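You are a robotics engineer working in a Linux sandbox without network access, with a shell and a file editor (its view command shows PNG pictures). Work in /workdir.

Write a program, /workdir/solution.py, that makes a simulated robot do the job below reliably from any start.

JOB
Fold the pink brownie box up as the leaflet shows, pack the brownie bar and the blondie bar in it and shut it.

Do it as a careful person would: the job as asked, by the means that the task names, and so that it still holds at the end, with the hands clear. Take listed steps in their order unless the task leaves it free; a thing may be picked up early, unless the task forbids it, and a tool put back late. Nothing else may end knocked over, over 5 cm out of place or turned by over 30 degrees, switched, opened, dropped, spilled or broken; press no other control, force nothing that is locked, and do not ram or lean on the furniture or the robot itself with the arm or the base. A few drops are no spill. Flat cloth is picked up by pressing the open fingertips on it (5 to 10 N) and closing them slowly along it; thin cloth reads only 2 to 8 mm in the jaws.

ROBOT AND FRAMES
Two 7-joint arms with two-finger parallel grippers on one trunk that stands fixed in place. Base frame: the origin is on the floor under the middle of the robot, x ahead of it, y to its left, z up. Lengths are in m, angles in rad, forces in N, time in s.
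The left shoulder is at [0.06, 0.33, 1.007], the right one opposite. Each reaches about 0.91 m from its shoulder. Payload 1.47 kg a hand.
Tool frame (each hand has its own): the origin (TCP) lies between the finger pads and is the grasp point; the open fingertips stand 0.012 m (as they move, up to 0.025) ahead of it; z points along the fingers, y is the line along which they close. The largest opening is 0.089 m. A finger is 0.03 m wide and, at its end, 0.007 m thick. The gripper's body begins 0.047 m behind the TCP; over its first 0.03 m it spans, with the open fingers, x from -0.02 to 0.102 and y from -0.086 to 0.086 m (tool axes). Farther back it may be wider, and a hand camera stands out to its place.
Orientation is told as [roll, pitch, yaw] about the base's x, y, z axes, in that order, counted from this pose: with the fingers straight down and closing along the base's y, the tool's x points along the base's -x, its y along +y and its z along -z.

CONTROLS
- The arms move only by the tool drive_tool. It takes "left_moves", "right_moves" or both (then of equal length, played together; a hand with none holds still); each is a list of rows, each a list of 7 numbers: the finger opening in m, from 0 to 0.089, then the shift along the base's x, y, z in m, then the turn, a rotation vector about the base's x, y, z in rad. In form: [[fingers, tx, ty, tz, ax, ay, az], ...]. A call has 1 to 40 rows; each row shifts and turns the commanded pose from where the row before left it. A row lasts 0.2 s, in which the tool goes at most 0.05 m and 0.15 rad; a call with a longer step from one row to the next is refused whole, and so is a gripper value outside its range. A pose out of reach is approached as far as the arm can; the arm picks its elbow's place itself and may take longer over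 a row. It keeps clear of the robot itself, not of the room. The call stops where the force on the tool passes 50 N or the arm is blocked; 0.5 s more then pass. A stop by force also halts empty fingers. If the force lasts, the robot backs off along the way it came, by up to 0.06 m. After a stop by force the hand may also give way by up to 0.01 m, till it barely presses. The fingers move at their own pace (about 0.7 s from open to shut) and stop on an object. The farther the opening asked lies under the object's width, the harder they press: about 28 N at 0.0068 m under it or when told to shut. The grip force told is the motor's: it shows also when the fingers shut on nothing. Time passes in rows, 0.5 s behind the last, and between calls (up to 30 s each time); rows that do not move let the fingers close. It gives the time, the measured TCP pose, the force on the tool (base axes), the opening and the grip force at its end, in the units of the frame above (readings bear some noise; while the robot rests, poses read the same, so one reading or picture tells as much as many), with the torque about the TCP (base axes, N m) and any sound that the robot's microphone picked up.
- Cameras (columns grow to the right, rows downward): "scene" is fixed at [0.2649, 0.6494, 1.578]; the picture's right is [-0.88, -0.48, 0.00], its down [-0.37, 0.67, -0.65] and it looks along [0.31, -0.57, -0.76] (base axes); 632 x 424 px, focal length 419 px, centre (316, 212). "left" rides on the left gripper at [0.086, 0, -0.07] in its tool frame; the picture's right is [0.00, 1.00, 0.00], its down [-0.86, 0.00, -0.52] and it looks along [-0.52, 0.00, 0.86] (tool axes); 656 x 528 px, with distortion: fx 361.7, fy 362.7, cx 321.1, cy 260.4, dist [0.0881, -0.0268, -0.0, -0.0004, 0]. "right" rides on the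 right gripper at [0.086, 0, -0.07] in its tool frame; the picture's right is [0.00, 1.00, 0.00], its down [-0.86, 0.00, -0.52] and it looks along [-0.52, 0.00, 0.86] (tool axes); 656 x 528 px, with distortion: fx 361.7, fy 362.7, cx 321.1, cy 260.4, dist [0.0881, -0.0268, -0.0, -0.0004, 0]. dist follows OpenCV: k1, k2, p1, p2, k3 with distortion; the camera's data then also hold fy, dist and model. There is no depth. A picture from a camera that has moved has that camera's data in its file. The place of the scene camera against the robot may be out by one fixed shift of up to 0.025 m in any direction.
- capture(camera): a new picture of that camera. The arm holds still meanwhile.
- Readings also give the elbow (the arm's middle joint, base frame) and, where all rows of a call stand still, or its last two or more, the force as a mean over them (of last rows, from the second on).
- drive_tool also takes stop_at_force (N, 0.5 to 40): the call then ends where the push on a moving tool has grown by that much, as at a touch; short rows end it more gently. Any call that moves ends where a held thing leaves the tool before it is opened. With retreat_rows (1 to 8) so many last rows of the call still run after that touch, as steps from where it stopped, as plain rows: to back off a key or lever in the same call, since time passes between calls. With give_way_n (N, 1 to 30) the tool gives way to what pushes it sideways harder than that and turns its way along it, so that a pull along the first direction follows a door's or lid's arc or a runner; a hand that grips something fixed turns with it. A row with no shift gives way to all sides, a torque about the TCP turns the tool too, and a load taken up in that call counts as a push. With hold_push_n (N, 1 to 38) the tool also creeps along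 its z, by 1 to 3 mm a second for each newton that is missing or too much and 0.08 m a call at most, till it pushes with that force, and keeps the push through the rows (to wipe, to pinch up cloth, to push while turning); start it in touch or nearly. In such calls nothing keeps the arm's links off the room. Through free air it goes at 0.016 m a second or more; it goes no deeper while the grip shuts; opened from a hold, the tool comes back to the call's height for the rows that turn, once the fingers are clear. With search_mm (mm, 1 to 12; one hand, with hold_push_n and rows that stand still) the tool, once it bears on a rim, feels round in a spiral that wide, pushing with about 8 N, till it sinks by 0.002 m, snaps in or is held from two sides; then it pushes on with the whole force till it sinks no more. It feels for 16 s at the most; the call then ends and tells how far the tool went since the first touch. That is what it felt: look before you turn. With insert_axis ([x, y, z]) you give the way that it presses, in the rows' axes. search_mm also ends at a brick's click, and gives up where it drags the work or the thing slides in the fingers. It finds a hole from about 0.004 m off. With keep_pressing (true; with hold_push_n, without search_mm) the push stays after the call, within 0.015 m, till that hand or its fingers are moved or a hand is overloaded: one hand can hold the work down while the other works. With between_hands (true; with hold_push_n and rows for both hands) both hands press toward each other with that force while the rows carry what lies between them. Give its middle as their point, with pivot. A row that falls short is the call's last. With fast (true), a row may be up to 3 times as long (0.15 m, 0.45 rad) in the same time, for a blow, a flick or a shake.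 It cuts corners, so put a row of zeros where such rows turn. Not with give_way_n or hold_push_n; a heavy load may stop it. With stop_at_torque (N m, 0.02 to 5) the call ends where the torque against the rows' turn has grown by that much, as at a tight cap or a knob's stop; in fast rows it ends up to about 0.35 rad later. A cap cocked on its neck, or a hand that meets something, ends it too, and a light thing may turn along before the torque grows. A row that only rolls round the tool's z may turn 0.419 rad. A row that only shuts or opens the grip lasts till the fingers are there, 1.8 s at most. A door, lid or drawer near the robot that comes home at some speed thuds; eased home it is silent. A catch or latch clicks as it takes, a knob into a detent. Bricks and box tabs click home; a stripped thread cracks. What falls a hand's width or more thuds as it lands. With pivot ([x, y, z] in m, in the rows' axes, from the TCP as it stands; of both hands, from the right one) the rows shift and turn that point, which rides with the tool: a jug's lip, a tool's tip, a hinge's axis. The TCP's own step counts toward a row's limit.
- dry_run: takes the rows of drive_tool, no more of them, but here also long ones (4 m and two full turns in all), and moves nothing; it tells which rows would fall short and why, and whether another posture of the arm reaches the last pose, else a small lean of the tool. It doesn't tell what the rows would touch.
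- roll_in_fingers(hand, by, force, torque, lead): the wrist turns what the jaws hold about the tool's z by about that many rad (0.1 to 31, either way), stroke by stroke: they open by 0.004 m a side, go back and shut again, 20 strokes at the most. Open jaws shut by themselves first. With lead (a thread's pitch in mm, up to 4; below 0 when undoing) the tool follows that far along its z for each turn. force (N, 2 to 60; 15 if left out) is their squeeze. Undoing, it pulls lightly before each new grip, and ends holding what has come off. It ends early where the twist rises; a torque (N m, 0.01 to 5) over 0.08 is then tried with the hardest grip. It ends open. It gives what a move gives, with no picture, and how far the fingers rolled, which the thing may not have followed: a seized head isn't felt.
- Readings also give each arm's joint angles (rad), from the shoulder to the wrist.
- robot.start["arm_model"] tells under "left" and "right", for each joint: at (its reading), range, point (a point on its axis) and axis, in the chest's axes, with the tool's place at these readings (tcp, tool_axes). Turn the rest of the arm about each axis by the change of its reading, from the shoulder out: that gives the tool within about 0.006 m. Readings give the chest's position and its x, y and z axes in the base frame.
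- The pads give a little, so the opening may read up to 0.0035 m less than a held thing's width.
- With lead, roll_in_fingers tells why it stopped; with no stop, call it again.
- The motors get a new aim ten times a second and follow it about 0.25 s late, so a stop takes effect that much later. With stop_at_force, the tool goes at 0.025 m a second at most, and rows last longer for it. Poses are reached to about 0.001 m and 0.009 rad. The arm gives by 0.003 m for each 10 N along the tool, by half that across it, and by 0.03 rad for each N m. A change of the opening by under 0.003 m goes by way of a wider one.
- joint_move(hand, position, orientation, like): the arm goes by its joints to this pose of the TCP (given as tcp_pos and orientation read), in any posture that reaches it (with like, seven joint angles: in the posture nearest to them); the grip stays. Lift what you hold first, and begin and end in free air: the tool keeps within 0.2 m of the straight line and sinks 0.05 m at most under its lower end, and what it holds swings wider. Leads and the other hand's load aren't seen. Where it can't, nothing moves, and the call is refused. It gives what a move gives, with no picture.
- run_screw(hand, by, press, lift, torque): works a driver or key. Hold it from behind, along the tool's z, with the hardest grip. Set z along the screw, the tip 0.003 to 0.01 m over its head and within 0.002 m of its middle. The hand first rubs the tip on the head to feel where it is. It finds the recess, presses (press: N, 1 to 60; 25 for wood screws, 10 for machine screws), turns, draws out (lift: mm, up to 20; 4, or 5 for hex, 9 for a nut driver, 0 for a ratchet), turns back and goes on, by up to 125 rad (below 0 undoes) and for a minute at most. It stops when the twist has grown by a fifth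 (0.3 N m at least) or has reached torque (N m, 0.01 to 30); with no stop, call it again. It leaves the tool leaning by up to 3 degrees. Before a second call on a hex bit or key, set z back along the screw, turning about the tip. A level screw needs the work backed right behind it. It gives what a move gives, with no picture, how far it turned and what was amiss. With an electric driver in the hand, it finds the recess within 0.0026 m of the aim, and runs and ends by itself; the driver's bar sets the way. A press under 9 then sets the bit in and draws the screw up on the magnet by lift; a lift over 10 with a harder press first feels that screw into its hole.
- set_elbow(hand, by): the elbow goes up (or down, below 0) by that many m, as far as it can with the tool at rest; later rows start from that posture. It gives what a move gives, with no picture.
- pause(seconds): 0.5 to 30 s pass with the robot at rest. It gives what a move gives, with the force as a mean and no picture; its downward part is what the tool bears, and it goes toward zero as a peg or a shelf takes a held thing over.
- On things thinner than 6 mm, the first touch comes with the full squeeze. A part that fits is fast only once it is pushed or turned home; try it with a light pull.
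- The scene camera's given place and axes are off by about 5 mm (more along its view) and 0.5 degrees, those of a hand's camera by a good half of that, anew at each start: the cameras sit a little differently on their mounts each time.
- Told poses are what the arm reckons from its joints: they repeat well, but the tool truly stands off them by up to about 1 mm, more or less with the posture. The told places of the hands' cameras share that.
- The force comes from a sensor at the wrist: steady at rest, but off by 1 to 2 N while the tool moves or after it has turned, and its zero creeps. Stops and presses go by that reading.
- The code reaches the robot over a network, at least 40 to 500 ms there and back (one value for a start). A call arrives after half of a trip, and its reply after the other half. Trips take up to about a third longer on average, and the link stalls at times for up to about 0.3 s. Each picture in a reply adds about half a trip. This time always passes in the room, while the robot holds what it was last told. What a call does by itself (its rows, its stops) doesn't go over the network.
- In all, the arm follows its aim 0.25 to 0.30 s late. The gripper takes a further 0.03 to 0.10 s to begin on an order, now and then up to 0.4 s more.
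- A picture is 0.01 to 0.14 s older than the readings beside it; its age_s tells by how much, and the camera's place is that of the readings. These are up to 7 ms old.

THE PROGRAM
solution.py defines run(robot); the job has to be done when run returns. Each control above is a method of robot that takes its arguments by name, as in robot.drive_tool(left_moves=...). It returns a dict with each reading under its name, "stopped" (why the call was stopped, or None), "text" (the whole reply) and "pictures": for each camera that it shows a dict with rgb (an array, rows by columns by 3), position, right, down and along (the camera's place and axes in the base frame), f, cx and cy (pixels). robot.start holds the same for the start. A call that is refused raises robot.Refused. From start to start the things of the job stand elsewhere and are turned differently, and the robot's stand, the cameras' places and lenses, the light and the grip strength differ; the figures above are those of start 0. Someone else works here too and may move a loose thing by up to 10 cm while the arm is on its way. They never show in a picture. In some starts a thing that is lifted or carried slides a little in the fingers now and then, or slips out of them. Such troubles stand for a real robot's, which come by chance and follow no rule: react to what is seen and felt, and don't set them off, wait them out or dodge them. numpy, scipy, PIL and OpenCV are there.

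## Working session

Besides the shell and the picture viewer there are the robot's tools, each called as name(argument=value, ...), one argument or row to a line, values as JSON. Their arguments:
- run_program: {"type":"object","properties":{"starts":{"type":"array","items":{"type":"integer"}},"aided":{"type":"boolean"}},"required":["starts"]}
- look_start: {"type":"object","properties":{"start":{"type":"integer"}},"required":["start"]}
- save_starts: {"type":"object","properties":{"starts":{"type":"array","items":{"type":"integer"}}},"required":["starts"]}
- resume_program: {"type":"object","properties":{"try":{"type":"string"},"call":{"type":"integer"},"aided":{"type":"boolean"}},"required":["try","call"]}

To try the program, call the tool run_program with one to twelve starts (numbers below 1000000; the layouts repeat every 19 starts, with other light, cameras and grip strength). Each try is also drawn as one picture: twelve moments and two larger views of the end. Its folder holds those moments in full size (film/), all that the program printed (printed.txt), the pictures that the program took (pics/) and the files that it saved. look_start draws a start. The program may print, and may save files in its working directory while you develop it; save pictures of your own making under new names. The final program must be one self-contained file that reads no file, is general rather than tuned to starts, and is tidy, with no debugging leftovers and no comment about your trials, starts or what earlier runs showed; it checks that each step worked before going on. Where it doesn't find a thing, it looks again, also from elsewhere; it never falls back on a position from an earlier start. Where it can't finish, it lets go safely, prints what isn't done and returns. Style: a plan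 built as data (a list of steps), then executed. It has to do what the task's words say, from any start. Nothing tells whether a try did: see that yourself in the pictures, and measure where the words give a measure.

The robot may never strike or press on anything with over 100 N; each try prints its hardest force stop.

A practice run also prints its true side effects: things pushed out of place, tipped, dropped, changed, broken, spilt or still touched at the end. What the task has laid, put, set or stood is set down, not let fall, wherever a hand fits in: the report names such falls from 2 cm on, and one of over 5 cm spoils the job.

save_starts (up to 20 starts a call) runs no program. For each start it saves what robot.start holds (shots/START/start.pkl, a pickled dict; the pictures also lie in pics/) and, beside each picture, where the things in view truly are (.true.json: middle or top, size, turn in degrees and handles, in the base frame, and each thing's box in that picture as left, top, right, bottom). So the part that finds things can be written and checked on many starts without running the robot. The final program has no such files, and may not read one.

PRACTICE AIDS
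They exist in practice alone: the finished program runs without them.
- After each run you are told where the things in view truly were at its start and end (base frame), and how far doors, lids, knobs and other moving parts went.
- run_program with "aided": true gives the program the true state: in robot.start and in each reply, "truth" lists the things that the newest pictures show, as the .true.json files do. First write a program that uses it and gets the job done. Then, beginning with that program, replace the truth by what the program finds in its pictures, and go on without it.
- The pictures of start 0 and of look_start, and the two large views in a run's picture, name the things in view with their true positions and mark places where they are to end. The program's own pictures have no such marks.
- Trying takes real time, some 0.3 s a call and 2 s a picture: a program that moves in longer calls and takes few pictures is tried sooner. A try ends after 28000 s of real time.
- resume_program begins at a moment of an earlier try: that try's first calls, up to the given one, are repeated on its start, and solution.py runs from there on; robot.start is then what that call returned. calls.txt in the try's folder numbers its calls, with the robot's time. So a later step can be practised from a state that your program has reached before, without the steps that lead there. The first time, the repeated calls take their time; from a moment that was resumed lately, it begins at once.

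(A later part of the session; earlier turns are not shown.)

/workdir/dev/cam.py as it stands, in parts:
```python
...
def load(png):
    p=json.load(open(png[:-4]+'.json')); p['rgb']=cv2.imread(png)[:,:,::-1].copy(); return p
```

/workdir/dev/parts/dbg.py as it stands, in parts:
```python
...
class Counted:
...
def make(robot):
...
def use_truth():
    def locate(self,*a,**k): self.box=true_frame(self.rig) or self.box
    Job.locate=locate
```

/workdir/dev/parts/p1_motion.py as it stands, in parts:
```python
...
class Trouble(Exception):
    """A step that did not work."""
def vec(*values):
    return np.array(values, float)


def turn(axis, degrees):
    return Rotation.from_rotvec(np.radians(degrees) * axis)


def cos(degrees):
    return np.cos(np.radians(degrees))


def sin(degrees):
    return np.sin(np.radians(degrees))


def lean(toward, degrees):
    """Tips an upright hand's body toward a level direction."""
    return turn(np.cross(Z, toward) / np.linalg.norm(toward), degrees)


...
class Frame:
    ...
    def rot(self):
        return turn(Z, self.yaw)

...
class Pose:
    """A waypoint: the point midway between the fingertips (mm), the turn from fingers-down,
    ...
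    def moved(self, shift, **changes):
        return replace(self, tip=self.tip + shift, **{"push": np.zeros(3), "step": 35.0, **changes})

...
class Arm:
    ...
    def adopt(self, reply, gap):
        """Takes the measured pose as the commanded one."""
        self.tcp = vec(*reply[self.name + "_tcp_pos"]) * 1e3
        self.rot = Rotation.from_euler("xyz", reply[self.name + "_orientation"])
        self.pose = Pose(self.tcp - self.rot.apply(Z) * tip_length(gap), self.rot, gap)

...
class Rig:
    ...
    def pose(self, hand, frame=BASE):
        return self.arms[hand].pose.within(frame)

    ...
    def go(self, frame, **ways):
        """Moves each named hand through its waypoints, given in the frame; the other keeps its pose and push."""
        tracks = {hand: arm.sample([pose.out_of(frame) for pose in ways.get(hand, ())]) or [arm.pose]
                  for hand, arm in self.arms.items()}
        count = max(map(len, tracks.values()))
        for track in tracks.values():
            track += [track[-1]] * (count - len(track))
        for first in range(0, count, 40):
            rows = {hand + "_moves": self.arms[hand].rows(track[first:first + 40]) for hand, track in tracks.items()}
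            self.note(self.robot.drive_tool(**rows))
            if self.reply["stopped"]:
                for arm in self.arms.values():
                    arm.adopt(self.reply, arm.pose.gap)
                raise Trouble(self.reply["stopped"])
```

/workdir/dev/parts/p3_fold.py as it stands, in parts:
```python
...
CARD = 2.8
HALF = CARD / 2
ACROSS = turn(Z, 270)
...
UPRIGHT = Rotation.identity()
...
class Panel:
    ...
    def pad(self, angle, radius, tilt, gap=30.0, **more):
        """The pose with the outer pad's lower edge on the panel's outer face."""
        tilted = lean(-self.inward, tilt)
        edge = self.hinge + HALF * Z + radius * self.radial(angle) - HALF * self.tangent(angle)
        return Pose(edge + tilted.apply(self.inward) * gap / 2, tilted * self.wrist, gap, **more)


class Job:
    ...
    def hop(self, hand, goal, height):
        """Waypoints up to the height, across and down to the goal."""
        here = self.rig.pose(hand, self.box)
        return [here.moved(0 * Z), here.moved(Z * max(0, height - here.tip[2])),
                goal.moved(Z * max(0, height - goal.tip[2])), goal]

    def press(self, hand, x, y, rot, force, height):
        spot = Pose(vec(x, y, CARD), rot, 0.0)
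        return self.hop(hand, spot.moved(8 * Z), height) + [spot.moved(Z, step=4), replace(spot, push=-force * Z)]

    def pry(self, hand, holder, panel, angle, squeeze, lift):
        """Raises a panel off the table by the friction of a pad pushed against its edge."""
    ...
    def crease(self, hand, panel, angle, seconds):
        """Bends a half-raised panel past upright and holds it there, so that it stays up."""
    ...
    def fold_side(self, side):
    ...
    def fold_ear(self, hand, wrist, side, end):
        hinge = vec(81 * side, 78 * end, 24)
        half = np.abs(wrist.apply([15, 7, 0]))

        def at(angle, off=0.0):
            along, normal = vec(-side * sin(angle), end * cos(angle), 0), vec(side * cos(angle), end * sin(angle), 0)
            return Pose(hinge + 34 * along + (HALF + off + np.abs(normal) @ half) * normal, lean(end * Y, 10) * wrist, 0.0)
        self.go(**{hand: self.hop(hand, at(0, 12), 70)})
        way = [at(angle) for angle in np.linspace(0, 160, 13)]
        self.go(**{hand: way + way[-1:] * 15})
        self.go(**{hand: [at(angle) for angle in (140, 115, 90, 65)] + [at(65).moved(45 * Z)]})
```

```bash
cd /workdir; cat dev/parts/dbg.py; cat dev/mk.py; cat dev/main.py; cat dev/log.sh; cat dev/cam.py dev/ortho.py dev/mont.py; cat dev/kin.py
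```

```text
np.set_printoptions(precision=1,suppress=True,linewidth=200)
import sys
SH={'left side':'LS','right side':'RS','left front ear':'LFE','right front ear':'RFE','left back ear':'LBE','right back ear':'RBE','front wall':'FW','wall top':'WT','inner wall':'IW','back wall':'BW','lid':'LID','left lid wing':'LW','right lid wing':'RW','lid flap':'FL'}
def LOG(*a): print(*a,file=open('log.txt','a'))
def truth(rig): return {t['name']:t for t in rig.reply.get('truth',[])}
def true_frame(rig):
    T=truth(rig); b=T.get('pink brownie box')
    if b is None: return None
    M={'left side':(-76.2,0.4),'right side':(76.2,0.4),'front wall':(0,-81.5),'back wall':(0,81.5)}
    P=[(M[k],T['pink brownie box '+k]['pivot'][:2]) for k in M if 'pink brownie box '+k in T]+[((0,0),b['centre'][:2])]
    a=np.array([complex(*p[0]) for p in P]); c=np.array([complex(*p[1]) for p in P])*1e3
    y=np.degrees(np.angle(np.sum((c-c.mean())*np.conj(a-a.mean())))) if len(P)>2 else b['yaw']
    y=np.clip(y,b['yaw']-.5,b['yaw']+.5); o=c.mean()-a.mean()*np.exp(1j*np.radians(y))
    return Frame(vec(o.real,o.imag,783.8),float(y))
_seen={}
def logstate(rig,frame,hands,tag):
    T=truth(rig); o=f"{rig.reply['t']} #{_calls[0]} {tag} "+' '.join(f"{h[0]}{rig.tip(h,frame)}g{rig.opening(h):.0f} F{rig.force(h,frame)}" for h in hands)
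    for h in HANDS:
        if h not in hands and rig.arms[h].pose.push.any(): o+=f" {h[0]}F{rig.force(h,frame)}"
        if rig.reply[h+'_elbow'][2]<1.02: o+=f" ELBOW{h[0]}{rig.reply[h+'_elbow'][2]}"
    f=true_frame(rig)
    if f: o+=f" box{frame.into(f.origin)[:2]}{f.yaw-frame.yaw:.1f}"+(f" tilt{T['pink brownie box']['tilt']}" if T['pink brownie box']['tilt'] else '')
    for k,v in SH.items():
        t=T.get('pink brownie box '+k)
        if t and abs(t['now']-_seen.get(v,0))>1.5: _seen[v]=t['now']; o+=f" {v}={t['now']:.0f}"
    LOG(o.replace('  ',' ').replace('  ',' '),*[l[:150] for l in rig.reply['text'].split('\n') if not l.startswith(('t:','left_','right_','left joints','right joints','chest','truth'))])
    open('joints.txt','a').write(repr({**{k:v for k,v in rig.reply.items() if k not in('text','pictures','arm_model')},'tag':tag,'call':_calls[0],'frame':(frame.origin.tolist(),float(frame.yaw)),'cmd':{h:(a.tcp.tolist(),a.rot.as_rotvec().tolist(),a.pose.tip.tolist(),float(a.pose.gap),a.pose.push.tolist()) for h,a in rig.arms.items()}})+'\n')
_go=Rig.go
def _logged(self,frame,**ways):
    f=sys._getframe(1)
    if f.f_code.co_name=='go': f=f.f_back
    try: _go(self,frame,**ways)
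    finally: logstate(self,frame,[h for h in HANDS if h in ways],f.f_code.co_name)
Rig.go=_logged
_calls=[0]
class Counted:
    def __init__(s,r): s._r=r; s.start=dict(r.start); s.Refused=r.Refused
    def __getattr__(s,k):
        def f(**kw):
            _calls[0]+=1; return getattr(s._r,k)(**kw)
        return f
def make(robot):
    robot=Counted(robot)
    if RESUME: robot.start.setdefault('arm_model',RESUME['arm_model']); _calls[0]=RESUME['call']
    job=Job(robot)
    if RESUME:
        for h,a in job.rig.arms.items():
            c=RESUME['cmd'][h]; a.tcp=vec(*c[0]); a.rot=Rotation.from_rotvec(c[1]); a.pose=Pose(vec(*c[2]),a.rot,c[3],vec(*c[4]))
        job.box=Frame(vec(*RESUME['frame'][0]),RESUME['frame'][1])
    return job
def use_truth():
    def locate(self,*a,**k): self.box=true_frame(self.rig) or self.box
    Job.locate=locate
# usage: mk.py main.py [try call]  -> solution.py (debug build; with resume state)
import sys,glob,pickle,re
s=''.join(open(f).read() for f in sorted(glob.glob('/workdir/dev/parts/p[0-8]*.py')))+open('/workdir/dev/parts/dbg.py').read()
R=None
if len(sys.argv)>2:
    d=glob.glob(f'/workdir/runs/{sys.argv[2]}*')[0]
    R=[x for x in map(eval,open(d+'/joints.txt')) if x['call']==int(sys.argv[3])][-1]
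    R={k:R[k] for k in('cmd','frame','call','extra') if k in R}
    R['arm_model']=pickle.load(open('/workdir/shots/%d/start.pkl'%(int(d.split('start')[-1])%19),'rb'))['arm_model']
open('/workdir/solution.py','w').write(s+f'RESUME={R!r}\n'+open(sys.argv[1]).read())
def run(robot):
    use_truth(); job=make(robot); job.locate()
    job.go(left=[Pose(vec(-100,60,200),turn(Z,a),30) for a in (90,180,270)])
    job.fold_side(-1); job.fold_side(1)
    job.go(right=job.press("right",0,-20,lean(-Y,25),15,15))
    job.locate()
    job.fold_ear('left',ACROSS,1,1); job.fold_ear('left',ACROSS,-1,1)
date +%T; cat $(ls -d /workdir/runs/* | tail -1)/log.txt
import numpy as np, cv2, json, pickle
def K(p): return np.array([[p['f'],0,p['cx']],[0,p.get('fy',p['f']),p['cy']],[0,0,1.]])
def D(p): return np.array(p.get('dist',np.zeros(5)),float)
def Rm(p): return np.array([p['right'],p['down'],p['along']],float)
def proj(p,X):
    X=np.atleast_2d(np.array(X,float)); c=(X-np.array(p['position']))@Rm(p).T
    return cv2.projectPoints(c.reshape(-1,1,3),np.zeros(3),np.zeros(3),K(p),D(p))[0].reshape(-1,2)
def ray(p,uv):
    n=cv2.undistortPoints(np.array(uv,float).reshape(-1,1,2),K(p),D(p)).reshape(-1,2)
    return np.c_[n,np.ones(len(n))]@Rm(p)
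def hit(p,uv,z):
    r=ray(p,uv); o=np.array(p['position']); return o+r*((z-o[2])/r[:,2])[:,None]
def load(png):
    p=json.load(open(png[:-4]+'.json')); p['rgb']=cv2.imread(png)[:,:,::-1].copy(); return p
from cam import *
def ortho(p,c,yaw,z,xr,yr,res):
    xs=np.arange(xr[0],xr[1],res); ys=np.arange(yr[0],yr[1],res)
    Y,X=np.meshgrid(ys,xs)   # rows: x, cols: y
    cs,sn=np.cos(yaw),np.sin(yaw)
    P=np.stack([c[0]+cs*X-sn*Y,c[1]+sn*X+cs*Y,np.full_like(X,z)],-1)
    uv=proj(p,P.reshape(-1,3)).reshape(*X.shape,2).astype(np.float32)
    return cv2.remap(p['rgb'],uv[...,0],uv[...,1],cv2.INTER_CUBIC)
if __name__=='__main__':
    ims=[]
    for n,yr in ((11,(-.2,-.02)),(13,(-.02,.06)),(15,(.06,.2)),(18,(.2,.35))):
        p=load(f'../runs/002_start7/pics/{n:03d}_left.png')
        ims.append(ortho(p,(0.491,0.127),np.radians(-7.9),0.787,(-.14,.14),(yr[0],yr[1]-1e-6),1/3000))
    im=np.concatenate(ims,1); print(im.shape)
    cv2.imwrite('../m.png',im[:,:,::-1])
import sys
from PIL import Image
# usage: mont.py cols scale [r] files...
a=sys.argv[1:]; cols=int(a[0]); sc=float(a[1]); a=a[2:]
rot=a[0]=='r'
if rot: a=a[1:]
ims=[Image.open(f).convert('RGB') for f in a]
ims=[(i.rotate(180) if rot else i).resize((int(i.width*sc),int(i.height*sc)),Image.LANCZOS) for i in ims]
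w=max(i.width for i in ims); h=max(i.height for i in ims)
W=Image.new('RGB',(w*cols,h*((len(ims)+cols-1)//cols)))
for k,i in enumerate(ims): W.paste(i,((k%cols)*w,(k//cols)*h))
W.save('/workdir/m.png')
import numpy as np, pickle
from scipy.spatial.transform import Rotation as Rot
class Kin:
    def __init__(s,start,h):
        m=start['arm_model'][h]; o=np.array(start['chest position'])
        s.q0=np.array(m['at']); s.P=np.array(m['point'])+o; s.A=np.array(m['axis']); s.A/=np.linalg.norm(s.A,axis=1)[:,None]
        s.t=np.array(m['tcp'])+o; s.T=np.array(m['tool_axes']).T; s.lim=np.array(m['range'])
    def fk(s,q):
        R=np.eye(3); t=np.zeros(3); P=[];A=[]
        for p,a,Rj in zip(s.P,s.A,Rot.from_rotvec(s.A*(np.array(q)-s.q0)[:,None]).as_matrix()):
            P.append(R@p+t); A.append(R@a); t=t+R@(p-Rj@p); R=R@Rj
        return R@s.t+t,R@s.T,np.array(P),np.array(A)
    def jac(s,q):
        t,R,P,A=s.fk(q); return np.r_[np.cross(A,t-P).T,A.T]
```

View /workdir/start0/pics/000_scene.png

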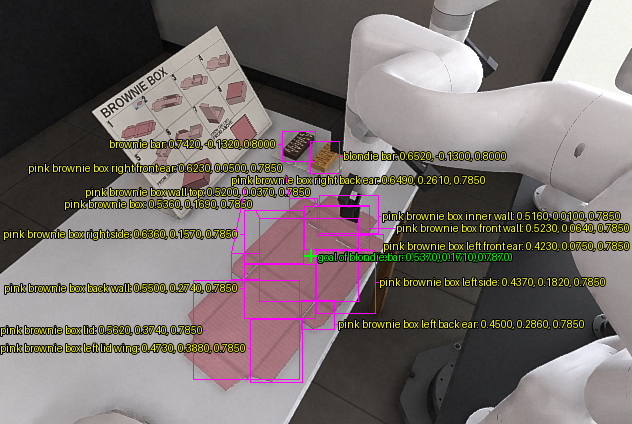

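```bash
cd /workdir; cat runs/017_start2/log.txt; ls runs/017_start2 runs/017_start2/film; python3 -c "
import json
for t in json.load(open('shots/2/pics/000_scene.true.json')): print(t)
" 2>&1 | cut -c1-600 | head -40
```

```text
7.6 #1 run l[-100.6 60.8 199.9]g30 F[-0.6 1.1 -3. ] box[0. 0.]0.0
12.4 #2 fold_side l[-114. 22.  8.1]g30 F[-1.3 1.3 -3.1] r[ 35.7 -22. 3.7]g0 F[-1.8 -2.3 18.4] box[0.2 0.2]-0.0
17.8 #3 pry l[-87. 22.9 40.7]g33 F[-13.6 2.4 7.1] r[ 35.8 -22.1 3.8]g0 F[ 7. -0.1 27.9] box[0.4 0.1]-0.2 LS=54
19.5 #4 pry l[-116.7 21.6 35.6]g30 F[-1.3 1.3 -3.1] r[ 35.8 -22. 3.8]g0 F[ 1.5 1.1 26.1] box[0.4 0.1]-0.2 LS=24
30.7 #6 crease l[-35.9 22.5 30.3]g31 F[-2.6 1.4 -0.5] rF[ 1.6 1.3 26.4] box[0. 0.]0.0 LS=132
32.9 #7 crease l[-86.4 22.4 36.3]g30 F[-2.2 1.6 -3. ] rF[ 2.1 1.5 26.3] box[0. 0.]0.0 LS=77
35.9 #8 fold_side l[111.8 21.8 8. ]g30 F[ 0.4 0.9 -2.5] r[-35.8 -22.2 3.3]g0 F[-0.7 -2.2 31. ] box[0. 0.]0.0
41.3 #9 pry l[84.5 24.1 41.2]g33 F[11.3 3.3 6.9] r[-36.7 -21.8 3.3]g0 F[-7.1 -1.1 28. ] box[-1.1 0.8]0.7 RS=56
43.0 #10 pry l[114.6 21.7 34.6]g30 F[ 1.3 0.8 -2.6] r[-36.6 -21.9 3.2]g0 F[-1.8 -1.2 29. ] box[-1.1 0.8]0.7 RS=25
46.4 #12 crease l[117.3 20.7 21.2]g30 F[ 1.2 0.6 -2.4] rF[-1.5 -1.3 29. ] box[-0. 0.2]-0.2
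47.2 #13 crease l[117.3 20.7 21.2]g30 F[ 1.3 0.6 -2.5] rF[-1.5 -1.4 28.9] box[-0. 0.2]-0.2 left hand out of reach, approached as far as the arm can: row 1 (row 1: the arm is stretched; short by 0.013 m and 0.0 rad)
49.8 #14 run r[ 0.3 -19.8 3.6]g0 F[ 1.5 1.9 12.9] box[0.3 0.5]-0.3
50.9 #15 fold_ear l[115.6 22. 32.6]g30 F[ 1.3 0.2 -2.7] rF[ 0.8 0.7 15.1] box[0. 0.]0.0 left hand out of reach, approached as far as the arm can: row 2 (row 2: the arm is stretched; short by 0.023 m and 0.0 rad)
57.1 #16 fold_ear l[ 71.3 -39.9 32.5]g0 F[ 1.4 0.3 -2.3] rF[ 0.7 1. 14.9] box[0. 0.]0.0
59.0 #17 fold_ear l[71.9 18.5 77.4]g0 F[ 1.6 0.4 -2.3] rF[ 0.5 1.1 14.8] box[0. 0.]0.0
61.4 #18 fold_ear l[-82.7 21.2 47.3]g0 F[-3.2 2.5 27.1] rF[ 1.4 1.8 13.9] box[0. 0.]0.0 LS=81
67.6 #19 fold_ear l[-30.5 -12.4 34.8]g0 F[11. 39.6 1.7] rF[ -7.3 -30.4 18. ] box[ 5.8 -10.9]-0.9 LS=77
69.4 #20 fold_ear l[-44.3 18.3 77.4]g0 F[ 1.3 0.6 -2.6] rF[ 2.5 -4.1 15.5] box[ 3.8 -2.3]-0.6
runs/017_start2:
calls.txt
film
film.png
joints.txt
log.txt
pics
printed.txt
solution.py

runs/017_start2/film:
00_0s.png
01_8s.png
02_18s.png
03_18s.png
04_28s.png
05_36s.png
06_41s.png
07_46s.png
08_57s.png
09_57s.png
10_68s.png
11_69s.png
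time_s
things
```

```bash
cd /workdir; python3 -c "
import json
for t in json.load(open('shots/2/pics/000_scene.true.json'))['things']: print({k:v for k,v in t.items() if k!='box'})
" 2>&1 | cut -c1-420 | head -40; python3 - <<'E'
import json,pickle,numpy as np
for s in range(19):
    T={}
    for c in ('scene','left','right'):
        try:
            for t in json.load(open(f'/workdir/shots/{s}/pics/000_{c}.true.json'))['things']: T[t['name']]=t
        except Exception as e: pass
    b=T['pink brownie box']
    print(s,b['centre'][:2],b['yaw'],[(k[:7],T[k].get('centre',T[k].get('top'))[:2],T[k].get('yaw')) for k in T if 'pink' not in k and 'goal' not in k])
E
```

```text
{'name': 'pink brownie box', 'centre': [0.529, 0.132, 0.785], 'size': [0.153, 0.163, 0.003], 'yaw': -9.0, 'tilt': 0, 'foot_top_z': [0.784, 0.787]}
{'name': 'brownie bar', 'centre': [0.595, -0.222, 0.8], 'size': [0.1, 0.046, 0.02], 'yaw': -74.0, 'tilt': 0, 'foot_top_z': [0.79, 0.81]}
{'name': 'pink brownie box inside', 'top': [0.529, 0.134, 0.787], 'size': [0.126, 0.126], 'yaw': -9.0}
{'name': 'blondie bar', 'centre': [0.681, -0.198, 0.8], 'size': [0.1, 0.046, 0.02], 'yaw': -74.0, 'tilt': 0, 'foot_top_z': [0.79, 0.81]}
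{'name': 'pink brownie box left side', 'centre': [0.429, 0.147, 0.785], 'moves': 'turns', 'axis': [0.15, 0.99, 0.0], 'pivot': [0.453, 0.144, 0.785], 'now': -0.0, 'shut_open': [90.0, 0.0]}
{'name': 'pink brownie box left back ear', 'centre': [0.445, 0.251, 0.785], 'handles': [[0.458, 0.27, 0.785]], 'moves': 'turns', 'axis': [0.99, -0.15, 0.0], 'pivot': [0.44, 0.225, 0.785], 'now': 0.0, 'shut_open': [90.0, 0.0]}
{'name': 'pink brownie box back wall', 'centre': [0.545, 0.237, 0.785], 'moves': 'turns', 'axis': [0.99, -0.15, 0.0], 'pivot': [0.541, 0.213, 0.785], 'now': -0.0, 'shut_open': [90.0, 0.0]}
{'name': 'pink brownie box left front ear', 'centre': [0.414, 0.041, 0.785], 'handles': [[0.42, 0.017, 0.785]], 'moves': 'turns', 'axis': [-0.99, 0.15, 0.0], 'pivot': [0.417, 0.07, 0.785], 'now': -0.0, 'shut_open': [90.0, 0.0]}
{'name': 'pink brownie box left lid wing', 'centre': [0.471, 0.353, 0.785], 'handles': [[0.459, 0.366, 0.785]], 'moves': 'turns', 'axis': [0.15, 0.99, 0.0], 'pivot': [0.488, 0.347, 0.785], 'now': 0.0, 'shut_open': [90.0, 0.0]}
{'name': 'pink brownie box front wall', 'centre': [0.513, 0.028, 0.785], 'moves': 'turns', 'axis': [-0.99, 0.15, 0.0], 'pivot': [0.517, 0.052, 0.785], 'now': -0.0, 'shut_open': [90.0, 0.0]}
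{'name': 'pink brownie box lid', 'centre': [0.56, 0.336, 0.785], 'moves': 'turns', 'axis': [0.99, -0.15, 0.0], 'pivot': [0.548, 0.26, 0.785], 'now': 0.0, 'shut_open': [90.0, 0.0]}
{'name': 'pink brownie box inner wall', 'centre': [0.505, -0.026, 0.785], 'handles': [[0.503, -0.041, 0.785]], 'moves': 'turns', 'axis': [-0.99, 0.15, 0.0], 'pivot': [0.509, -0.003, 0.785], 'now': 0.0, 'shut_open': [90.0, 0.0]}
{'name': 'pink brownie box wall top', 'centre': [0.509, 0.001, 0.785], 'moves': 'turns', 'axis': [-0.99, 0.15, 0.0], 'pivot': [0.51, 0.004, 0.785], 'now': -0.0, 'shut_open': [90.0, 0.0]}
{'name': 'pink brownie box right side', 'centre': [0.629, 0.117, 0.785], 'moves': 'turns', 'axis': [-0.15, -0.99, 0.0], 'pivot': [0.605, 0.121, 0.785], 'now': -0.0, 'shut_open': [90.0, 0.0]}
{'name': 'pink brownie box right back ear', 'centre': [0.644, 0.221, 0.785], 'handles': [[0.643, 0.242, 0.785]], 'moves': 'turns', 'axis': [0.99, -0.15, 0.0], 'pivot': [0.641, 0.195, 0.785], 'now': 0.0, 'shut_open': [90.0, 0.0]}
{'name': 'serving slab', 'centre': [0.638, -0.21, 0.787], 'size': [0.13, 0.19, 0.006], 'yaw': -74.0, 'tilt': 0, 'foot_top_z': [0.784, 0.79]}
0 [0.536, 0.169] -7.0 [('brownie', [0.742, -0.132], 88.0), ('blondie', [0.652, -0.13], 88.0)]
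1 [0.504, 0.201] -23.0 [('brownie', [0.59, -0.158], 91.0), ('blondie', [0.5, -0.159], 91.0), ('serving', [0.545, -0.159], 91.0)]
2 [0.529, 0.132] -9.0 [('brownie', [0.595, -0.222], -74.0), ('blondie', [0.681, -0.198], -74.0), ('serving', [0.638, -0.21], -74.0)]
3 [0.606, 0.125] -25.0 [('brownie', [0.682, -0.148], 123.0), ('blondie', [0.607, -0.197], 123.0), ('serving', [0.644, -0.173], 123.0)]
4 [0.489, 0.17] 35.0 [('brownie', [0.477, -0.096], -85.0), ('blondie', [0.567, -0.088], -85.0), ('serving', [0.522, -0.092], -85.0)]
5 [0.471, 0.205] 3.0 [('brownie', [0.664, -0.125], 72.0), ('blondie', [0.579, -0.098], 72.0), ('serving', [0.622, -0.112], 72.0)]
6 [0.65, 0.122] 11.0 [('brownie', [0.602, -0.159], -93.0), ('blondie', [0.692, -0.163], -93.0)]
7 [0.491, 0.127] -8.0 [('brownie', [0.466, -0.186], 94.0), ('blondie', [0.376, -0.192], 94.0), ('serving', [0.421, -0.189], 94.0)]
8 [0.483, 0.143] 6.0 [('brownie', [0.514, -0.141], -82.0), ('blondie', [0.603, -0.129], -82.0), ('serving', [0.559, -0.135], -82.0)]
9 [0.369, 0.223] 11.0 [('brownie', [0.354, -0.059], -77.0), ('blondie', [0.442, -0.039], -77.0), ('serving', [0.398, -0.049], -77.0)]
10 [0.577, 0.106] 26.0 [('brownie', [0.671, -0.231], 92.0), ('blondie', [0.581, -0.234], 92.0)]
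11 [0.599, 0.259] -35.0 [('brownie', [0.722, -0.091], 114.0), ('blondie', [0.64, -0.128], 114.0), ('serving', [0.681, -0.109], 114.0)]
12 [0.383, 0.038] -8.0 [('brownie', [0.515, -0.253], 84.0), ('blondie', [0.425, -0.243], 84.0), ('serving', [0.47, -0.248], 84.0)]
13 [0.618, 0.133] -11.0 [('brownie', [0.768, -0.073], 156.0), ('blondie', [0.73, -0.155], 156.0), ('serving', [0.749, -0.114], 156.0)]
14 [0.543, 0.181] 39.0 [('brownie', [0.497, -0.11], -81.0), ('blondie', [0.586, -0.095], -81.0), ('serving', [0.541, -0.102], -81.0)]
15 [0.448, 0.229] -36.0 [('brownie', [0.442, -0.091], -97.0), ('blondie', [0.532, -0.102], -97.0), ('serving', [0.487, -0.096], -97.0)]
16 [0.573, 0.157] -19.0 [('brownie', [0.472, -0.169], -88.0), ('blondie', [0.562, -0.166], -88.0), ('serving', [0.517, -0.167], -88.0)]
17 [0.543, 0.204] -24.0 [('brownie', [0.728, -0.108], 84.0), ('blondie', [0.638, -0.099], 84.0)]
18 [0.546, 0.149] -28.0 [('brownie', [0.582, -0.11], -81.0), ('blondie', [0.671, -0.097], -81.0), ('serving', [0.627, -0.104], -81.0)]
```

```bash
cd /workdir; python3 - <<'E'
s=open('dev/parts/p1_motion.py').read()
s=s.replace('''            if self.reply["stopped"]:
                for arm in self.arms.values():
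                    arm.adopt(self.reply, arm.pose.gap)
                raise Trouble(self.reply["stopped"])''','''            if self.reply["stopped"] or "out of reach" in self.reply["text"]:
                for arm in self.arms.values():
                    arm.adopt(self.reply, arm.pose.gap)
                raise Trouble(self.reply["stopped"] or "a pose was out of reach")''')
open('dev/parts/p1_motion.py','w').write(s)
s=open('dev/parts/p3_fold.py').read()
s=s.replace('''        spot = Pose(vec(x, y, CARD), rot, 0.0)
''','''        spot = Pose(vec(x, y, CARD - 0.5 + np.abs(rot.inv().apply(Z)) @ vec(15, 4, 0)), rot, 0.0)
''')
s=s.replace("np.linspace(0, 160, 13)","np.linspace(0, 150, 13)").replace("lean(end * Y, 10)","lean(end * Y, 12)")
s+='''
    def raise_front(self):
        panel = Panel(vec(0, -81.5, 0), Y, 99.5, UPRIGHT)
        self.go(right=self.hop("right", panel.pad(0, panel.length + 6, 8).moved(6 * Z), 80))
        self.locate()
        self.pry("right", "left", panel, 40, 8, 2)
        self.locate()
        self.crease("right", panel, 92, 2)

    def roll_front(self):
        base, top, inner = vec(0, -81.5, HALF), vec(0, -81.5, 49), vec(0, -74.5, 49)
        tilted = lean(-Y, 20)

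        def back_on(hinge, radius, angle, gap=46.0):
            along, normal = vec(0, -cos(angle), sin(angle)), vec(0, sin(angle), cos(angle))
            ball = hinge + radius * along - (HALF + 3.5) * normal
            return Pose(ball - tilted.apply([0, gap / 2 + 3.2, 3]), tilted, gap)

        def pad_on(angle, radius=31):
            corner = inner + radius * vec(0, cos(angle), -sin(angle)) + HALF * vec(0, sin(angle), cos(angle))
            tilt = 20 * max(0, 1 - angle / 70)
            gap = (corner[1] + 83.2) / cos(tilt)
            return Pose(corner - lean(-Y, tilt).apply([0, gap / 2, 0]), lean(-Y, tilt), gap)
        self.go(right=self.hop("right", back_on(base, 105, 30), 110) + [back_on(base, 88, a) for a in np.linspace(45, 90, 6)])
        for a in (30, 60, 90):
            self.go(right=[back_on(top, 40, 90 + b) for b in (a - 20, a - 10, a)])
        for a in (30, 60, 90):
            self.go(right=[pad_on(b) for b in (a - 20, a - 10, a)])
        self.go(right=[replace(pad_on(90), gap=0.0)] * 4)
        self.go(right=[replace(pad_on(90), gap=30.0)] * 3 + [replace(pad_on(90), gap=30.0).moved(60 * Z)])
'''
open('dev/parts/p3_fold.py','w').write(s)
E
cat > dev/main.py <<'E'
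def run(robot):
    use_truth(); job=make(robot); job.locate()
    job.go(left=[Pose(vec(-100,60,200),turn(Z,a),30) for a in (90,180,270)])
    job.fold_side(-1); job.fold_side(1)
    job.go(right=job.press("right",0,-35,lean(-Y,25),15,15))
    job.locate()
    job.fold_ear('left',ACROSS,1,1); job.fold_ear('left',ACROSS,-1,1)
    job.go(right=job.hop('right',Pose(vec(0,-100,90),UPRIGHT,0),90),left=job.press("left",0,35,lean(Y,15)*ACROSS,25,75))
    job.locate()
    job.fold_ear('right',UPRIGHT,1,-1); job.fold_ear('right',UPRIGHT,-1,-1)
    job.rig.robot.capture(camera='left')
    job.raise_front()
    job.rig.robot.capture(camera='left')
    job.locate()
    job.roll_front()
    job.rig.robot.capture(camera='left')
    job.rig.robot.capture(camera='right')
E
python3 dev/mk.py dev/main.py
```

```text
(no output)
```

run_program(
  starts=[7],
  aided=true,
)

```text
start 7: the program crashed; ended at 135 s after 41 calls; force stops 0; side effects: bake box is still touched; bake box front is still touched; bake box inner is still touched; picture: runs/018_start7/film.png
truly, at the start (base frame, m): pink brownie box middle [0.491, 0.127, 0.785], turned -8.0 degrees; brownie bar middle [0.466, -0.186, 0.8], turned 94.0 degrees; pink brownie box inside top [0.492, 0.129, 0.787], turned -8.0 degrees; blondie bar middle [0.376, -0.192, 0.8], turned 94.0 degrees; serving slab middle [0.421, -0.189, 0.787], turned 94.0 degrees; pink brownie box left side middle [0.392, 0.14, 0.785], turned to -0.0 degrees (shut 90.0, open 0.0); pink brownie box left front ear middle [0.377, 0.034, 0.785], turned to -0.0 degrees (shut 90.0, open 0.0); pink brownie box left back ear middle [0.406, 0.245, 0.785], turned to 0.0 degrees (shut 90.0, open 0.0); pink brownie box inner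 wall middle [0.47, -0.032, 0.785], turned to 0.0 degrees (shut 90.0, open 0.0); pink brownie box front wall middle [0.477, 0.022, 0.785], turned to -0.0 degrees (shut 90.0, open 0.0); pink brownie box wall top middle [0.474, -0.005, 0.785], turned to -0.0 degrees (shut 90.0, open 0.0); pink brownie box back wall middle [0.506, 0.232, 0.785], turned to -0.0 degrees (shut 90.0, open 0.0); pink brownie box left lid wing middle [0.43, 0.346, 0.785], turned to 0.0 degrees (shut 90.0, open 0.0); pink brownie box right side middle [0.591, 0.113, 0.785], turned to -0.0 degrees (shut 90.0, open 0.0); pink brownie box right front ear middle [0.577, 0.007, 0.785], turned to -0.0 degrees (shut 90.0, open 0.0); pink brownie box lid middle [0.519, 0.331, 0.785], turned to 0.0 degrees (shut 90.0, open 0.0)
truly, at the end (base frame, m): pink brownie box middle [0.478, 0.119, 0.785], turned -1.0 degrees; brownie bar middle [0.466, -0.186, 0.8], turned 94.0 degrees; blondie bar middle [0.376, -0.192, 0.8], turned 94.0 degrees; pink brownie box wall top middle [0.477, 0.048, 0.835], turned to 44.7 degrees (shut 90.0, open 0.0); pink brownie box inner wall middle [0.477, 0.073, 0.845], turned to 14.9 degrees (shut 90.0, open 0.0); pink brownie box front wall middle [0.477, 0.041, 0.809], turned to 99.1 degrees (shut 90.0, open 0.0); pink brownie box back wall middle [0.48, 0.225, 0.785], turned to 0.1 degrees (shut 90.0, open 0.0); pink brownie box right front ear middle [0.54, 0.059, 0.815], turned to 131.9 degrees (shut 90.0, open 0.0); pink brownie box left front ear middle [0.414, 0.059, 0.816], turned to 125.7 degrees (shut 90.0, open 0.0); pink brownie box right side middle [0.562, 0.118, 0.808], turned to 72.2 degrees (shut 90.0, open 0.0); pink brownie box right back ear middle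 [0.56, 0.223, 0.809], turned to 9.1 degrees (shut 90.0, open 0.0); pink brownie box left side middle [0.393, 0.12, 0.808], turned to 69.7 degrees (shut 90.0, open 0.0); pink brownie box left back ear middle [0.395, 0.226, 0.808], turned to 0.2 degrees (shut 90.0, open 0.0); pink brownie box lid middle [0.481, 0.325, 0.785], turned to -0.1 degrees (shut 90.0, open 0.0); pink brownie box right lid wing middle [0.572, 0.327, 0.785], turned to 0.4 degrees (shut 90.0, open 0.0); pink brownie box left lid wing middle [0.391, 0.33, 0.785], turned to 0.2 degrees (shut 90.0, open 0.0)
truly, parts that move: pink brownie box left side turns from 90 (shut) to 0 (open) degrees: -0 at the start, -0 to 133.6 on the way, 69.7 at the end; pink brownie box left front ear turns from 90 (shut) to 0 (open) degrees: -0 at the start, -0 to 145.2 on the way, 125.7 at the end; pink brownie box left back ear turns from 90 (shut) to 0 (open) degrees: 0 at the start, -1.4 to 0.2 on the way, 0.2 at the end; pink brownie box inner wall turns from 90 (shut) to 0 (open) degrees: 0 at the start, -0.1 to 20.6 on the way, 14.9 at the end; pink brownie box front wall turns from 90 (shut) to 0 (open) degrees: -0 at the start, -0 to 100.3 on the way, 99.1 at the end; pink brownie box wall top turns from 90 (shut) to 0 (open) degrees: -0 at the start, -0.4 to 51.2 on the way, 44.7 at the end; pink brownie box back wall turns from 90 (shut) to 0 (open) degrees: -0 at the start, -0 to 0.3 on the way, 0.1 at the end; pink brownie box left lid wing turns from 90 (shut) to 0 (open) degrees: 0 at the start, 0 to 0.2 on the way, 0.2 at the end
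Traceback (most recent call last):
  File "solution.py", line 394, in run
    job.roll_front()
    ~~~~~~~~~~~~~~^^
  File "solution.py", line 321, in roll_front
    self.go(right=[pad_on(b) for b in (a - 20, a - 10, a)])
    ~~~~~~~^^^^^^^^^^^^^^^^^^^^^^^^^^^^^^^^^^^^^^^^^^^^^^^^
  File "solution.py", line 235, in go
    self.rig.go(self.box, **ways)
    ~~~~~~~~~~~^^^^^^^^^^^^^^^^^^
  File "solution.py", line 357, in _logged
    try: _go(self,frame,**ways)
         ~~~^^^^^^^^^^^^^^^^^^^
  File "solution.py", line 197, in go
    raise Trouble(self.reply["stopped"] or "a pose was out of reach")
<run_path>.Trouble: stopped in row 3 (right hand): the held thing left the tool; the commanded pose is now the measured one
```

```bash
sh /workdir/dev/log.sh
```

```text
23:19:37
7.7 #1 run l[-100.6 59.9 200. ]g30 F[-5.1 -2.9 -0.5] box[0. 0.]0.0
12.4 #2 fold_side l[-114.3 21.9 8.8]g30 F[-4.7 -2.2 -0.1] r[ 34.5 -21.7 2.9]g0 F[-2.5 -3.5 18.3] box[0. 0.]0.0
17.9 #3 pry l[-87.8 22.5 40.1]g33 F[-19.1 -0.7 10.7] r[ 35. -21.9 2.9]g0 F[ 5.7 1.1 23.2] box[0.6 0.1]-0.5 LS=52
19.5 #4 pry l[-116. 22.1 35.8]g30 F[-4.7 -2.4 -0.2] r[ 34.9 -21.8 2.9]g0 F[ 0.8 0.9 23.6] box[ 0.6 -0.1]-0.3 LS=22
30.6 #6 crease l[-35.5 21.9 30.1]g31 F[-7.8 -2.5 1.8] rF[ 0.7 1.3 23.5] box[0. 0.]0.0 LS=134
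32.6 #7 crease l[-85.6 22.1 35.7]g30 F[-5. -1.6 -0.3] rF[ 0.9 1.1 23.4] box[0. 0.]0.0 LS=78
35.7 #8 fold_side l[112.3 22.1 8.3]g30 F[-5.2 -3.1 -0.1] r[-36.2 -21.6 2.8]g0 F[ 0.4 -0.4 26.2] box[ 0. -0.2]-0.0
41.1 #9 pry l[85.3 23.7 41.6]g33 F[ 6.9 -0.4 9.2] r[-37.1 -21.3 2.7]g0 F[-6.4 0.1 24.5] box[-1.3 0.4]0.6 RS=55
43.0 #10 pry l[114.9 21.5 34.9]g30 F[-5. -3.4 -0.6] r[-37. -21.6 2.7]g0 F[-1.8 -0.1 24.7] box[-1.3 0.4]0.6 RS=24
54.0 #12 crease l[36.4 21.6 29. ]g31 F[-1.9 -2.8 1.2] rF[-2.3 -0.5 24.7] box[0. 0.]0.0 RS=134
56.2 #13 crease l[83.8 21.4 36.2]g30 F[-5.3 -3.5 -0.1] rF[-2.1 -0.4 24.7] box[0. 0.]0.0 RS=78
59.1 #14 run r[ -0.6 -35. 2.8]g0 F[ 0.3 -0.7 12.7] box[0. 0.]0.0
61.5 #15 fold_ear l[100.8 111.4 23.6]g0 F[-5.2 -2.4 -0.4] rF[-0.1 -0.9 13.9] box[0. 0.]0.0
67.7 #16 fold_ear l[50.6 55.7 24.5]g0 F[-3.8 -0.5 1.5] rF[-2.2 -4.6 15.2] box[-11.9 -12.2]6.2 RS=125
69.7 #17 fold_ear l[ 57.2 108.8 68.8]g0 F[-5.3 -2.4 -0.4] rF[-2.2 -4. 15.1] box[-12.6 -11.7]6.5 RS=78 RBE=9
72.2 #18 fold_ear l[-101.7 111.9 28. ]g0 F[-7.9 -1.2 10.5] rF[-1.2 -3. 13.8] box[-12.4 -11.7]6.5 LS=76
78.4 #19 fold_ear l[-51.9 55.9 23.8]g0 F[-5.1 -2.5 -0.6] rF[-1.5 -2.9 14.4] box[-12.2 -11.4]6.4 LS=78
80.4 #20 fold_ear l[-59. 107.9 69.1]g0 F[-5.1 -2.4 -0.9] rF[-1.5 -2.8 14.4] box[-12.2 -11.4]6.4
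83.5 #21 run l[-1. 34.1 5.9]g0 F[-9.8 -1.7 25.6] r[ -0.4 -100. 90. ]g0 F[0.1 0. 0.1] box[-12. -11.4]6.2
85.7 #22 fold_ear r[ 108.9 -111.4 24.4]g0 F[-0.5 -0.2 0.2] lF[-8.7 -1.8 24.8] box[0. 0.]0.0
91.9 #23 fold_ear r[ 47.9 -57.5 23.8]g0 F[-0.6 -0.6 0.1] lF[-8.4 -2.1 24.6] box[0. 0.]0.0 RS=74 RFE=145
93.9 #24 fold_ear r[ 56. -104.8 69.3]g0 F[-0. 0.3 0.2] lF[-8.6 -2.1 24.6] box[0. 0.]0.0 RFE=82
96.5 #25 fold_ear r[-110.1 -111.6 24.3]g0 F[ 0.1 -0.1 0.1] lF[-8.2 -2. 24.5] box[0. 0.]0.0
102.8 #26 fold_ear r[-48.4 -57.3 24.6]g0 F[ 0.4 -0.2 0.3] lF[-8.1 -2. 24.4] box[0.2 0. ]0.0 LS=73 LFE=145
105.4 #27 fold_ear r[ -55.5 -105. 69.1]g0 F[ 0. -0.2 -0.2] lF[-8.1 -2.3 24.2] box[0.2 0.2]0.0 LFE=82
107.8 #29 raise_front r[ 0.7 -171.6 7.6]g30 F[-0.1 -0.2 0. ] lF[-7.6 -2.4 24.1] box[0.2 0.2]0.0
113.3 #30 pry l[16.3 44. 5.9]g0 F[-6.3 2.6 23.6] r[ 1. -140.8 64.2]g31 F[ 0.8 -5. 2. ] box[0. 0.]0.0 FW=27 WT=15 IW=14
115.1 #31 pry l[16.3 44.1 5.9]g0 F[-6.1 -2.9 23.1] r[ 0.8 -176.1 43.6]g30 F[0.2 0.1 0.2] box[0. 0.]0.0 FW=8 WT=-0 IW=-0
121.3 #32 crease r[ 0.1 -62.8 92.9]g30 F[ 0.7 -1.1 0.2] lF[-7.1 -0.5 23.8] box[0.2 0.8]0.2 LFE=89 RFE=89 FW=87 WT=6 IW=6
123.4 #33 crease r[ 0.3 -139.3 60.1]g30 F[ 0.4 -0.2 -0.1] lF[-6.9 -0.5 22.9] box[0.2 0.8]0.2 LFE=82 RFE=82 FW=45 WT=1 IW=1
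127.8 #35 roll_front r[ 0.5 -109.8 77.3]g46 F[ 0.1 -1.2 0.7] lF[-6.7 -0.7 23.3] box[0.2 0. ]-0.0 LFE=89 RFE=89 FW=89 WT=5 IW=4
129.0 #36 roll_front r[ 0.2 -89.2 73.2]g46 F[ 0.2 -1.9 0.3] lF[-6.8 -1. 23.6] box[0.4 0. ]-0.0 LFE=109 RFE=109 FW=96 WT=12 IW=10
130.3 #37 roll_front r[ 0.3 -71.6 63.7]g47 F[-1. -1.7 4. ] lF[-6.4 -1. 22.9] box[0.4 0. ]-0.0 RS=72 LFE=113 RFE=113 WT=32 IW=13
131.5 #38 roll_front r[ 0.3 -60.5 51. ]g49 F[-1.1 0.6 12.9] lF[-6.3 -1. 23.2] box[0.4 0. ]-0.0 RS=73 LFE=125 RFE=126 FW=98 WT=51
133.0 #39 roll_front r[ 1.5 -61.1 43.3]g42 F[ 0.8 0.1 13.1] lF[-6.4 -1. 23.3] box[0.4 0. ]-0.0 LS=75 LFE=127 IW=21
134.2 #40 roll_front r[ 2.2 -68.3 30.2]g31 F[ 0.5 -3.6 13.6] lF[-6.3 -0.8 23.1] box[0.4 0. ]-0.0 LS=69 LFE=130 RFE=143 FW=100 WT=45 IW=12
135.4 #41 roll_front r[ 2. -68.2 31.2]g31 F[-0.9 -2.3 3.9] box[0.2 0.6]0.2 LFE=126 RFE=132 IW=15 stopped in row 3 (right hand): the held thing left the tool; the commanded pose is now the measured one
```

View /workdir/runs/018_start7/film.png

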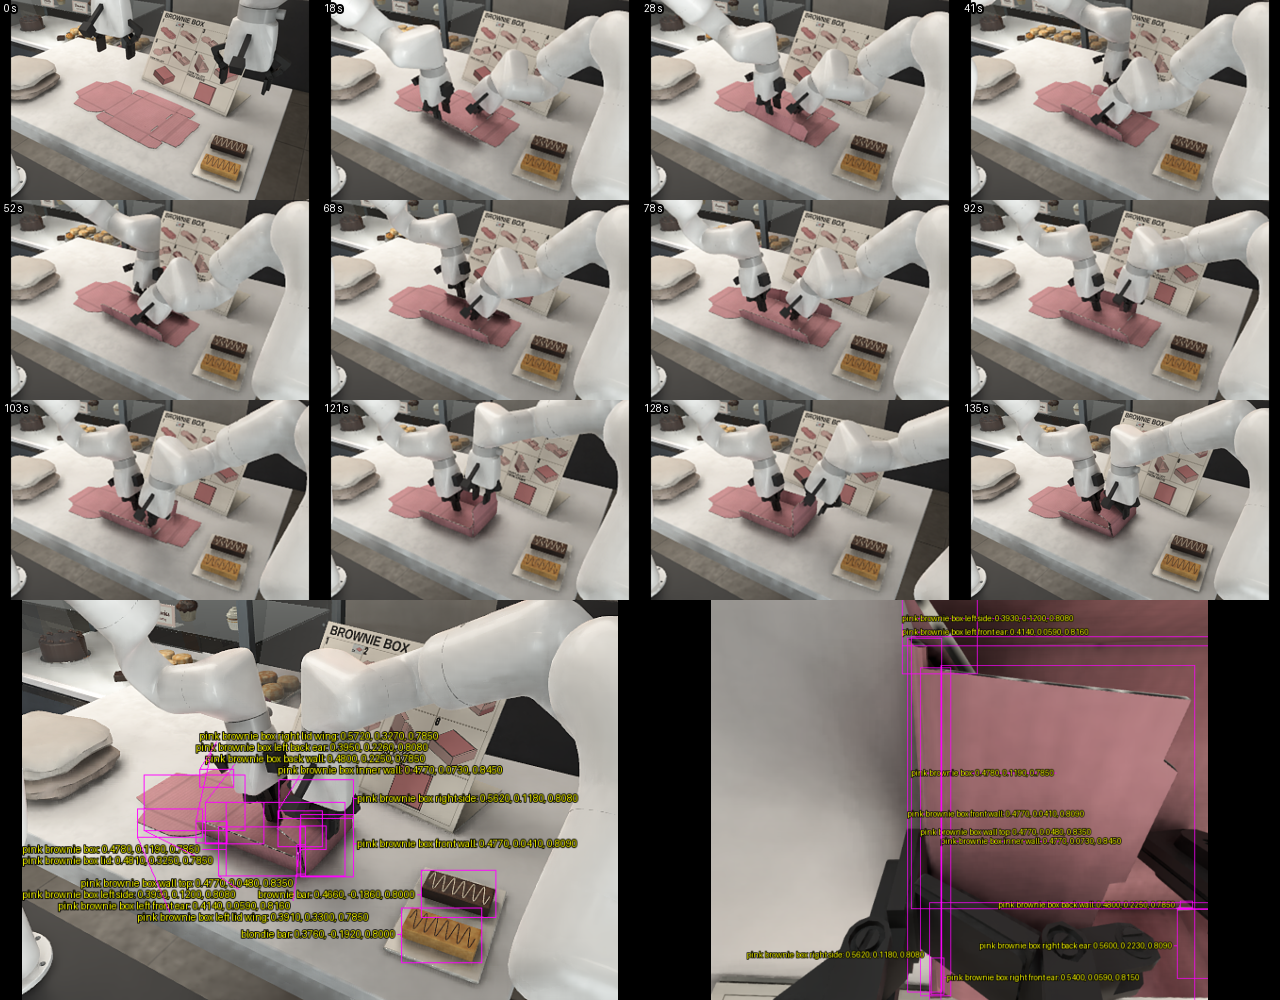

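```bash
cd /workdir; ls runs/018_start7/pics runs/018_start7/film; python3 dev/mont.py 2 1 runs/018_start7/pics/0[1-9]*_left.png; tail -3 runs/018_start7/joints.txt | cut -c1-900
```

```text
runs/018_start7/film:
00_0s.png
01_18s.png
02_28s.png
03_41s.png
04_52s.png
05_68s.png
06_78s.png
07_92s.png
08_103s.png
09_121s.png
10_128s.png
11_135s.png

runs/018_start7/pics:
000_left.json
000_left.png
000_right.json
000_right.png
000_scene.json
000_scene.png
040_left.json
040_left.png
048_left.json
048_left.png
{'stopped': None, 't': 133.0, 'left_tcp_pos': [0.4955, 0.1678, 0.8134], 'left_orientation': [0.017, -0.255, -1.7], 'left_wrist_force': [-6.4, -0.9, 23.3], 'left_ft_torque': [0.46, -0.82, 0.24], 'left_gripper_width': 0.0, 'left_gripper_force': 18.8, 'left_joint angles': [-0.042, 0.218, 0.323, 2.3, 0.323, 0.604, 1.452], 'left_elbow': [0.1729, 0.3181, 1.282], 'right_tcp_pos': [0.4781, 0.0521, 0.8502], 'right_orientation': [0.213, -0.009, -0.014], 'right_wrist_force': [0.8, 0.1, 13.1], 'right_ft_torque': [0.09, 0.16, -0.05], 'right_gripper_width': 0.0419, 'right_gripper_force': 6.6, 'right_joint angles': [2.864, -0.712, -2.035, 1.927, -0.67, 0.805, -2.0], 'right_elbow': [0.274, -0.3421, 1.2128], "left joints allow a turn about the tool's z of": [5.411, -1.745], "right joints allow a turn about the tool's z of": [5.236, -1.222], 'chest position': [-0.0007, 0.0, 1.007], 'chest axes': [[1.0, 0.
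{'stopped': None, 't': 134.2, 'left_tcp_pos': [0.4955, 0.1678, 0.8134], 'left_orientation': [0.017, -0.255, -1.7], 'left_wrist_force': [-6.3, -0.7, 23.1], 'left_ft_torque': [0.43, -0.8, 0.22], 'left_gripper_width': 0.0, 'left_gripper_force': 18.8, 'left_joint angles': [-0.042, 0.218, 0.323, 2.3, 0.323, 0.604, 1.452], 'left_elbow': [0.1729, 0.3181, 1.282], 'right_tcp_pos': [0.4786, 0.0485, 0.8386], 'right_orientation': [0.056, -0.012, -0.016], 'right_wrist_force': [0.4, -3.6, 13.6], 'right_ft_torque': [-0.04, 0.07, 0.0], 'right_gripper_width': 0.0307, 'right_gripper_force': 9.8, 'right_joint angles': [2.983, -0.747, -2.082, 1.822, -0.745, 0.984, -1.929], 'right_elbow': [0.283, -0.319, 1.2038], "left joints allow a turn about the tool's z of": [5.411, -1.745], "right joints allow a turn about the tool's z of": [5.061, -1.222], 'chest position': [-0.0007, -0.0001, 1.007], 'chest axes': [[1.
{'stopped': 'stopped in row 3 (right hand): the held thing left the tool; the commanded pose is now the measured one', 't': 135.4, 'left_tcp_pos': [0.4951, 0.1681, 0.814], 'left_orientation': [0.018, -0.253, -1.7], 'left_wrist_force': [-6.4, -1.0, 1.5], 'left_ft_torque': [0.24, -0.78, 0.23], 'left_gripper_width': 0.0, 'left_gripper_force': 19.2, 'left_joint angles': [-0.04, 0.215, 0.323, 2.302, 0.323, 0.606, 1.454], 'left_elbow': [0.172, 0.318, 1.2829], 'right_tcp_pos': [0.4784, 0.0495, 0.8396], 'right_orientation': [0.021, -0.012, -0.012], 'right_wrist_force': [-0.9, -2.3, 3.9], 'right_ft_torque': [0.05, 0.03, -0.01], 'right_gripper_width': 0.0307, 'right_gripper_force': 15.9, 'right_joint angles': [2.997, -0.775, -2.063, 1.789, -0.782, 1.051, -1.904], 'right_elbow': [0.2871, -0.3161, 1.1991], "left joints allow a turn about the tool's z of": [5.411, -1.745], "right joints allow a turn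 
```

```bash
cd /workdir; grep -l "LS=15" runs/*/log.txt; for f in $(grep -l "LS=15" runs/*/log.txt); do cut -c1-170 $f | tail -32; done; cat runs/018_start7/calls.txt | tail -22 | cut -c1-100
```

```text
runs/012_start7/log.txt
48.8 rel l[-92.5  40.2  25.2] F[-0.5  0.6 -0.4] box[1.  0.2 1. ] -12.0,0 LS=60.3
51.3 push120 l[-40.4  40.3  36.7] F[-3.9 -1.1  1.5] box[1.  0.2 1. ] -12.0,0 LS=116.2
59.8  l[-40.2  40.6  36.6] F[-3.5 -0.7  1.5] box[0. 0. 1.] -12.0,0 LS=116.6
60.7 -15 l[-48.3  40.6  39.3] F[-2.1 -0.   0.4] box[0. 0. 1.] -12.0,0 LS=103.4
62.9 rel l[-89.8  40.6  26.6] F[-0.6  0.7  0.6] box[0. 0. 1.] -12.0,0 LS=67
65.2 push145 l[-28.8  40.3  28.6] F[-7.3 -0.9  6.2] box[-0.2  1.   1. ] -12.0,0 LS=137.8 LFE=-5.3 LBE=-5.3
66.0 -15 l[-34.3  40.5  33.1] F[-2.6 -0.2  1.4] box[-0.2  1.   1. ] -12.0,0 LS=128.2 LFE=-0.6 LBE=-0.7
69.1 rel l[-89.1  41.1  26.1] F[0.3 0.7 0. ] box[-0.2  1.   1. ] -12.0,0 LS=71.9 LFE=-0.6 LBE=-0.7
72.9 push170 l[-22.4  41.   20.1] F[-13.4   0.7  17.5] box[-0.2  1.   1. ] -12.0,0 LS=153.8 LFE=-50.8 LBE=-50.8
73.7 -15 l[-23.5  41.   21.1] F[-5.  -1.1  3.4] box[-0.2  1.   1. ] -12.0,0 LS=153.1 LFE=-57.3 LBE=-57.3
76.0 rel l[-89.1  41.6  26.6] F[-0.3  0.6  0.2] box[-0.2  1.   1. ] -12.0,0 LS=82.9 LFE=-31.4 LBE=-31.4
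84.6  l[-88.8  41.6  26.7] F[0.2 0.6 0.1] r[ 37.7 -48.1   2.7] F[ 6.8 -2.7 32.7] box[-0.2  1.   1. ] -12.0,0 LS=82.9 LFE=-31.4 LBE=-31.4
20 80.4 s drive_tool
21 83.5 s drive_tool
22 85.7 s drive_tool
23 91.9 s drive_tool
24 93.9 s drive_tool
25 96.5 s drive_tool
26 102.8 s drive_tool
27 105.4 s drive_tool
28 105.5 s capture
29 107.8 s drive_tool
30 113.3 s drive_tool
31 115.1 s drive_tool
32 121.3 s drive_tool
33 123.4 s drive_tool
34 123.5 s capture
35 127.8 s drive_tool
36 129.0 s drive_tool
37 130.3 s drive_tool
38 131.5 s drive_tool
39 133.0 s drive_tool
40 134.2 s drive_tool
41 135.4 s drive_tool
```

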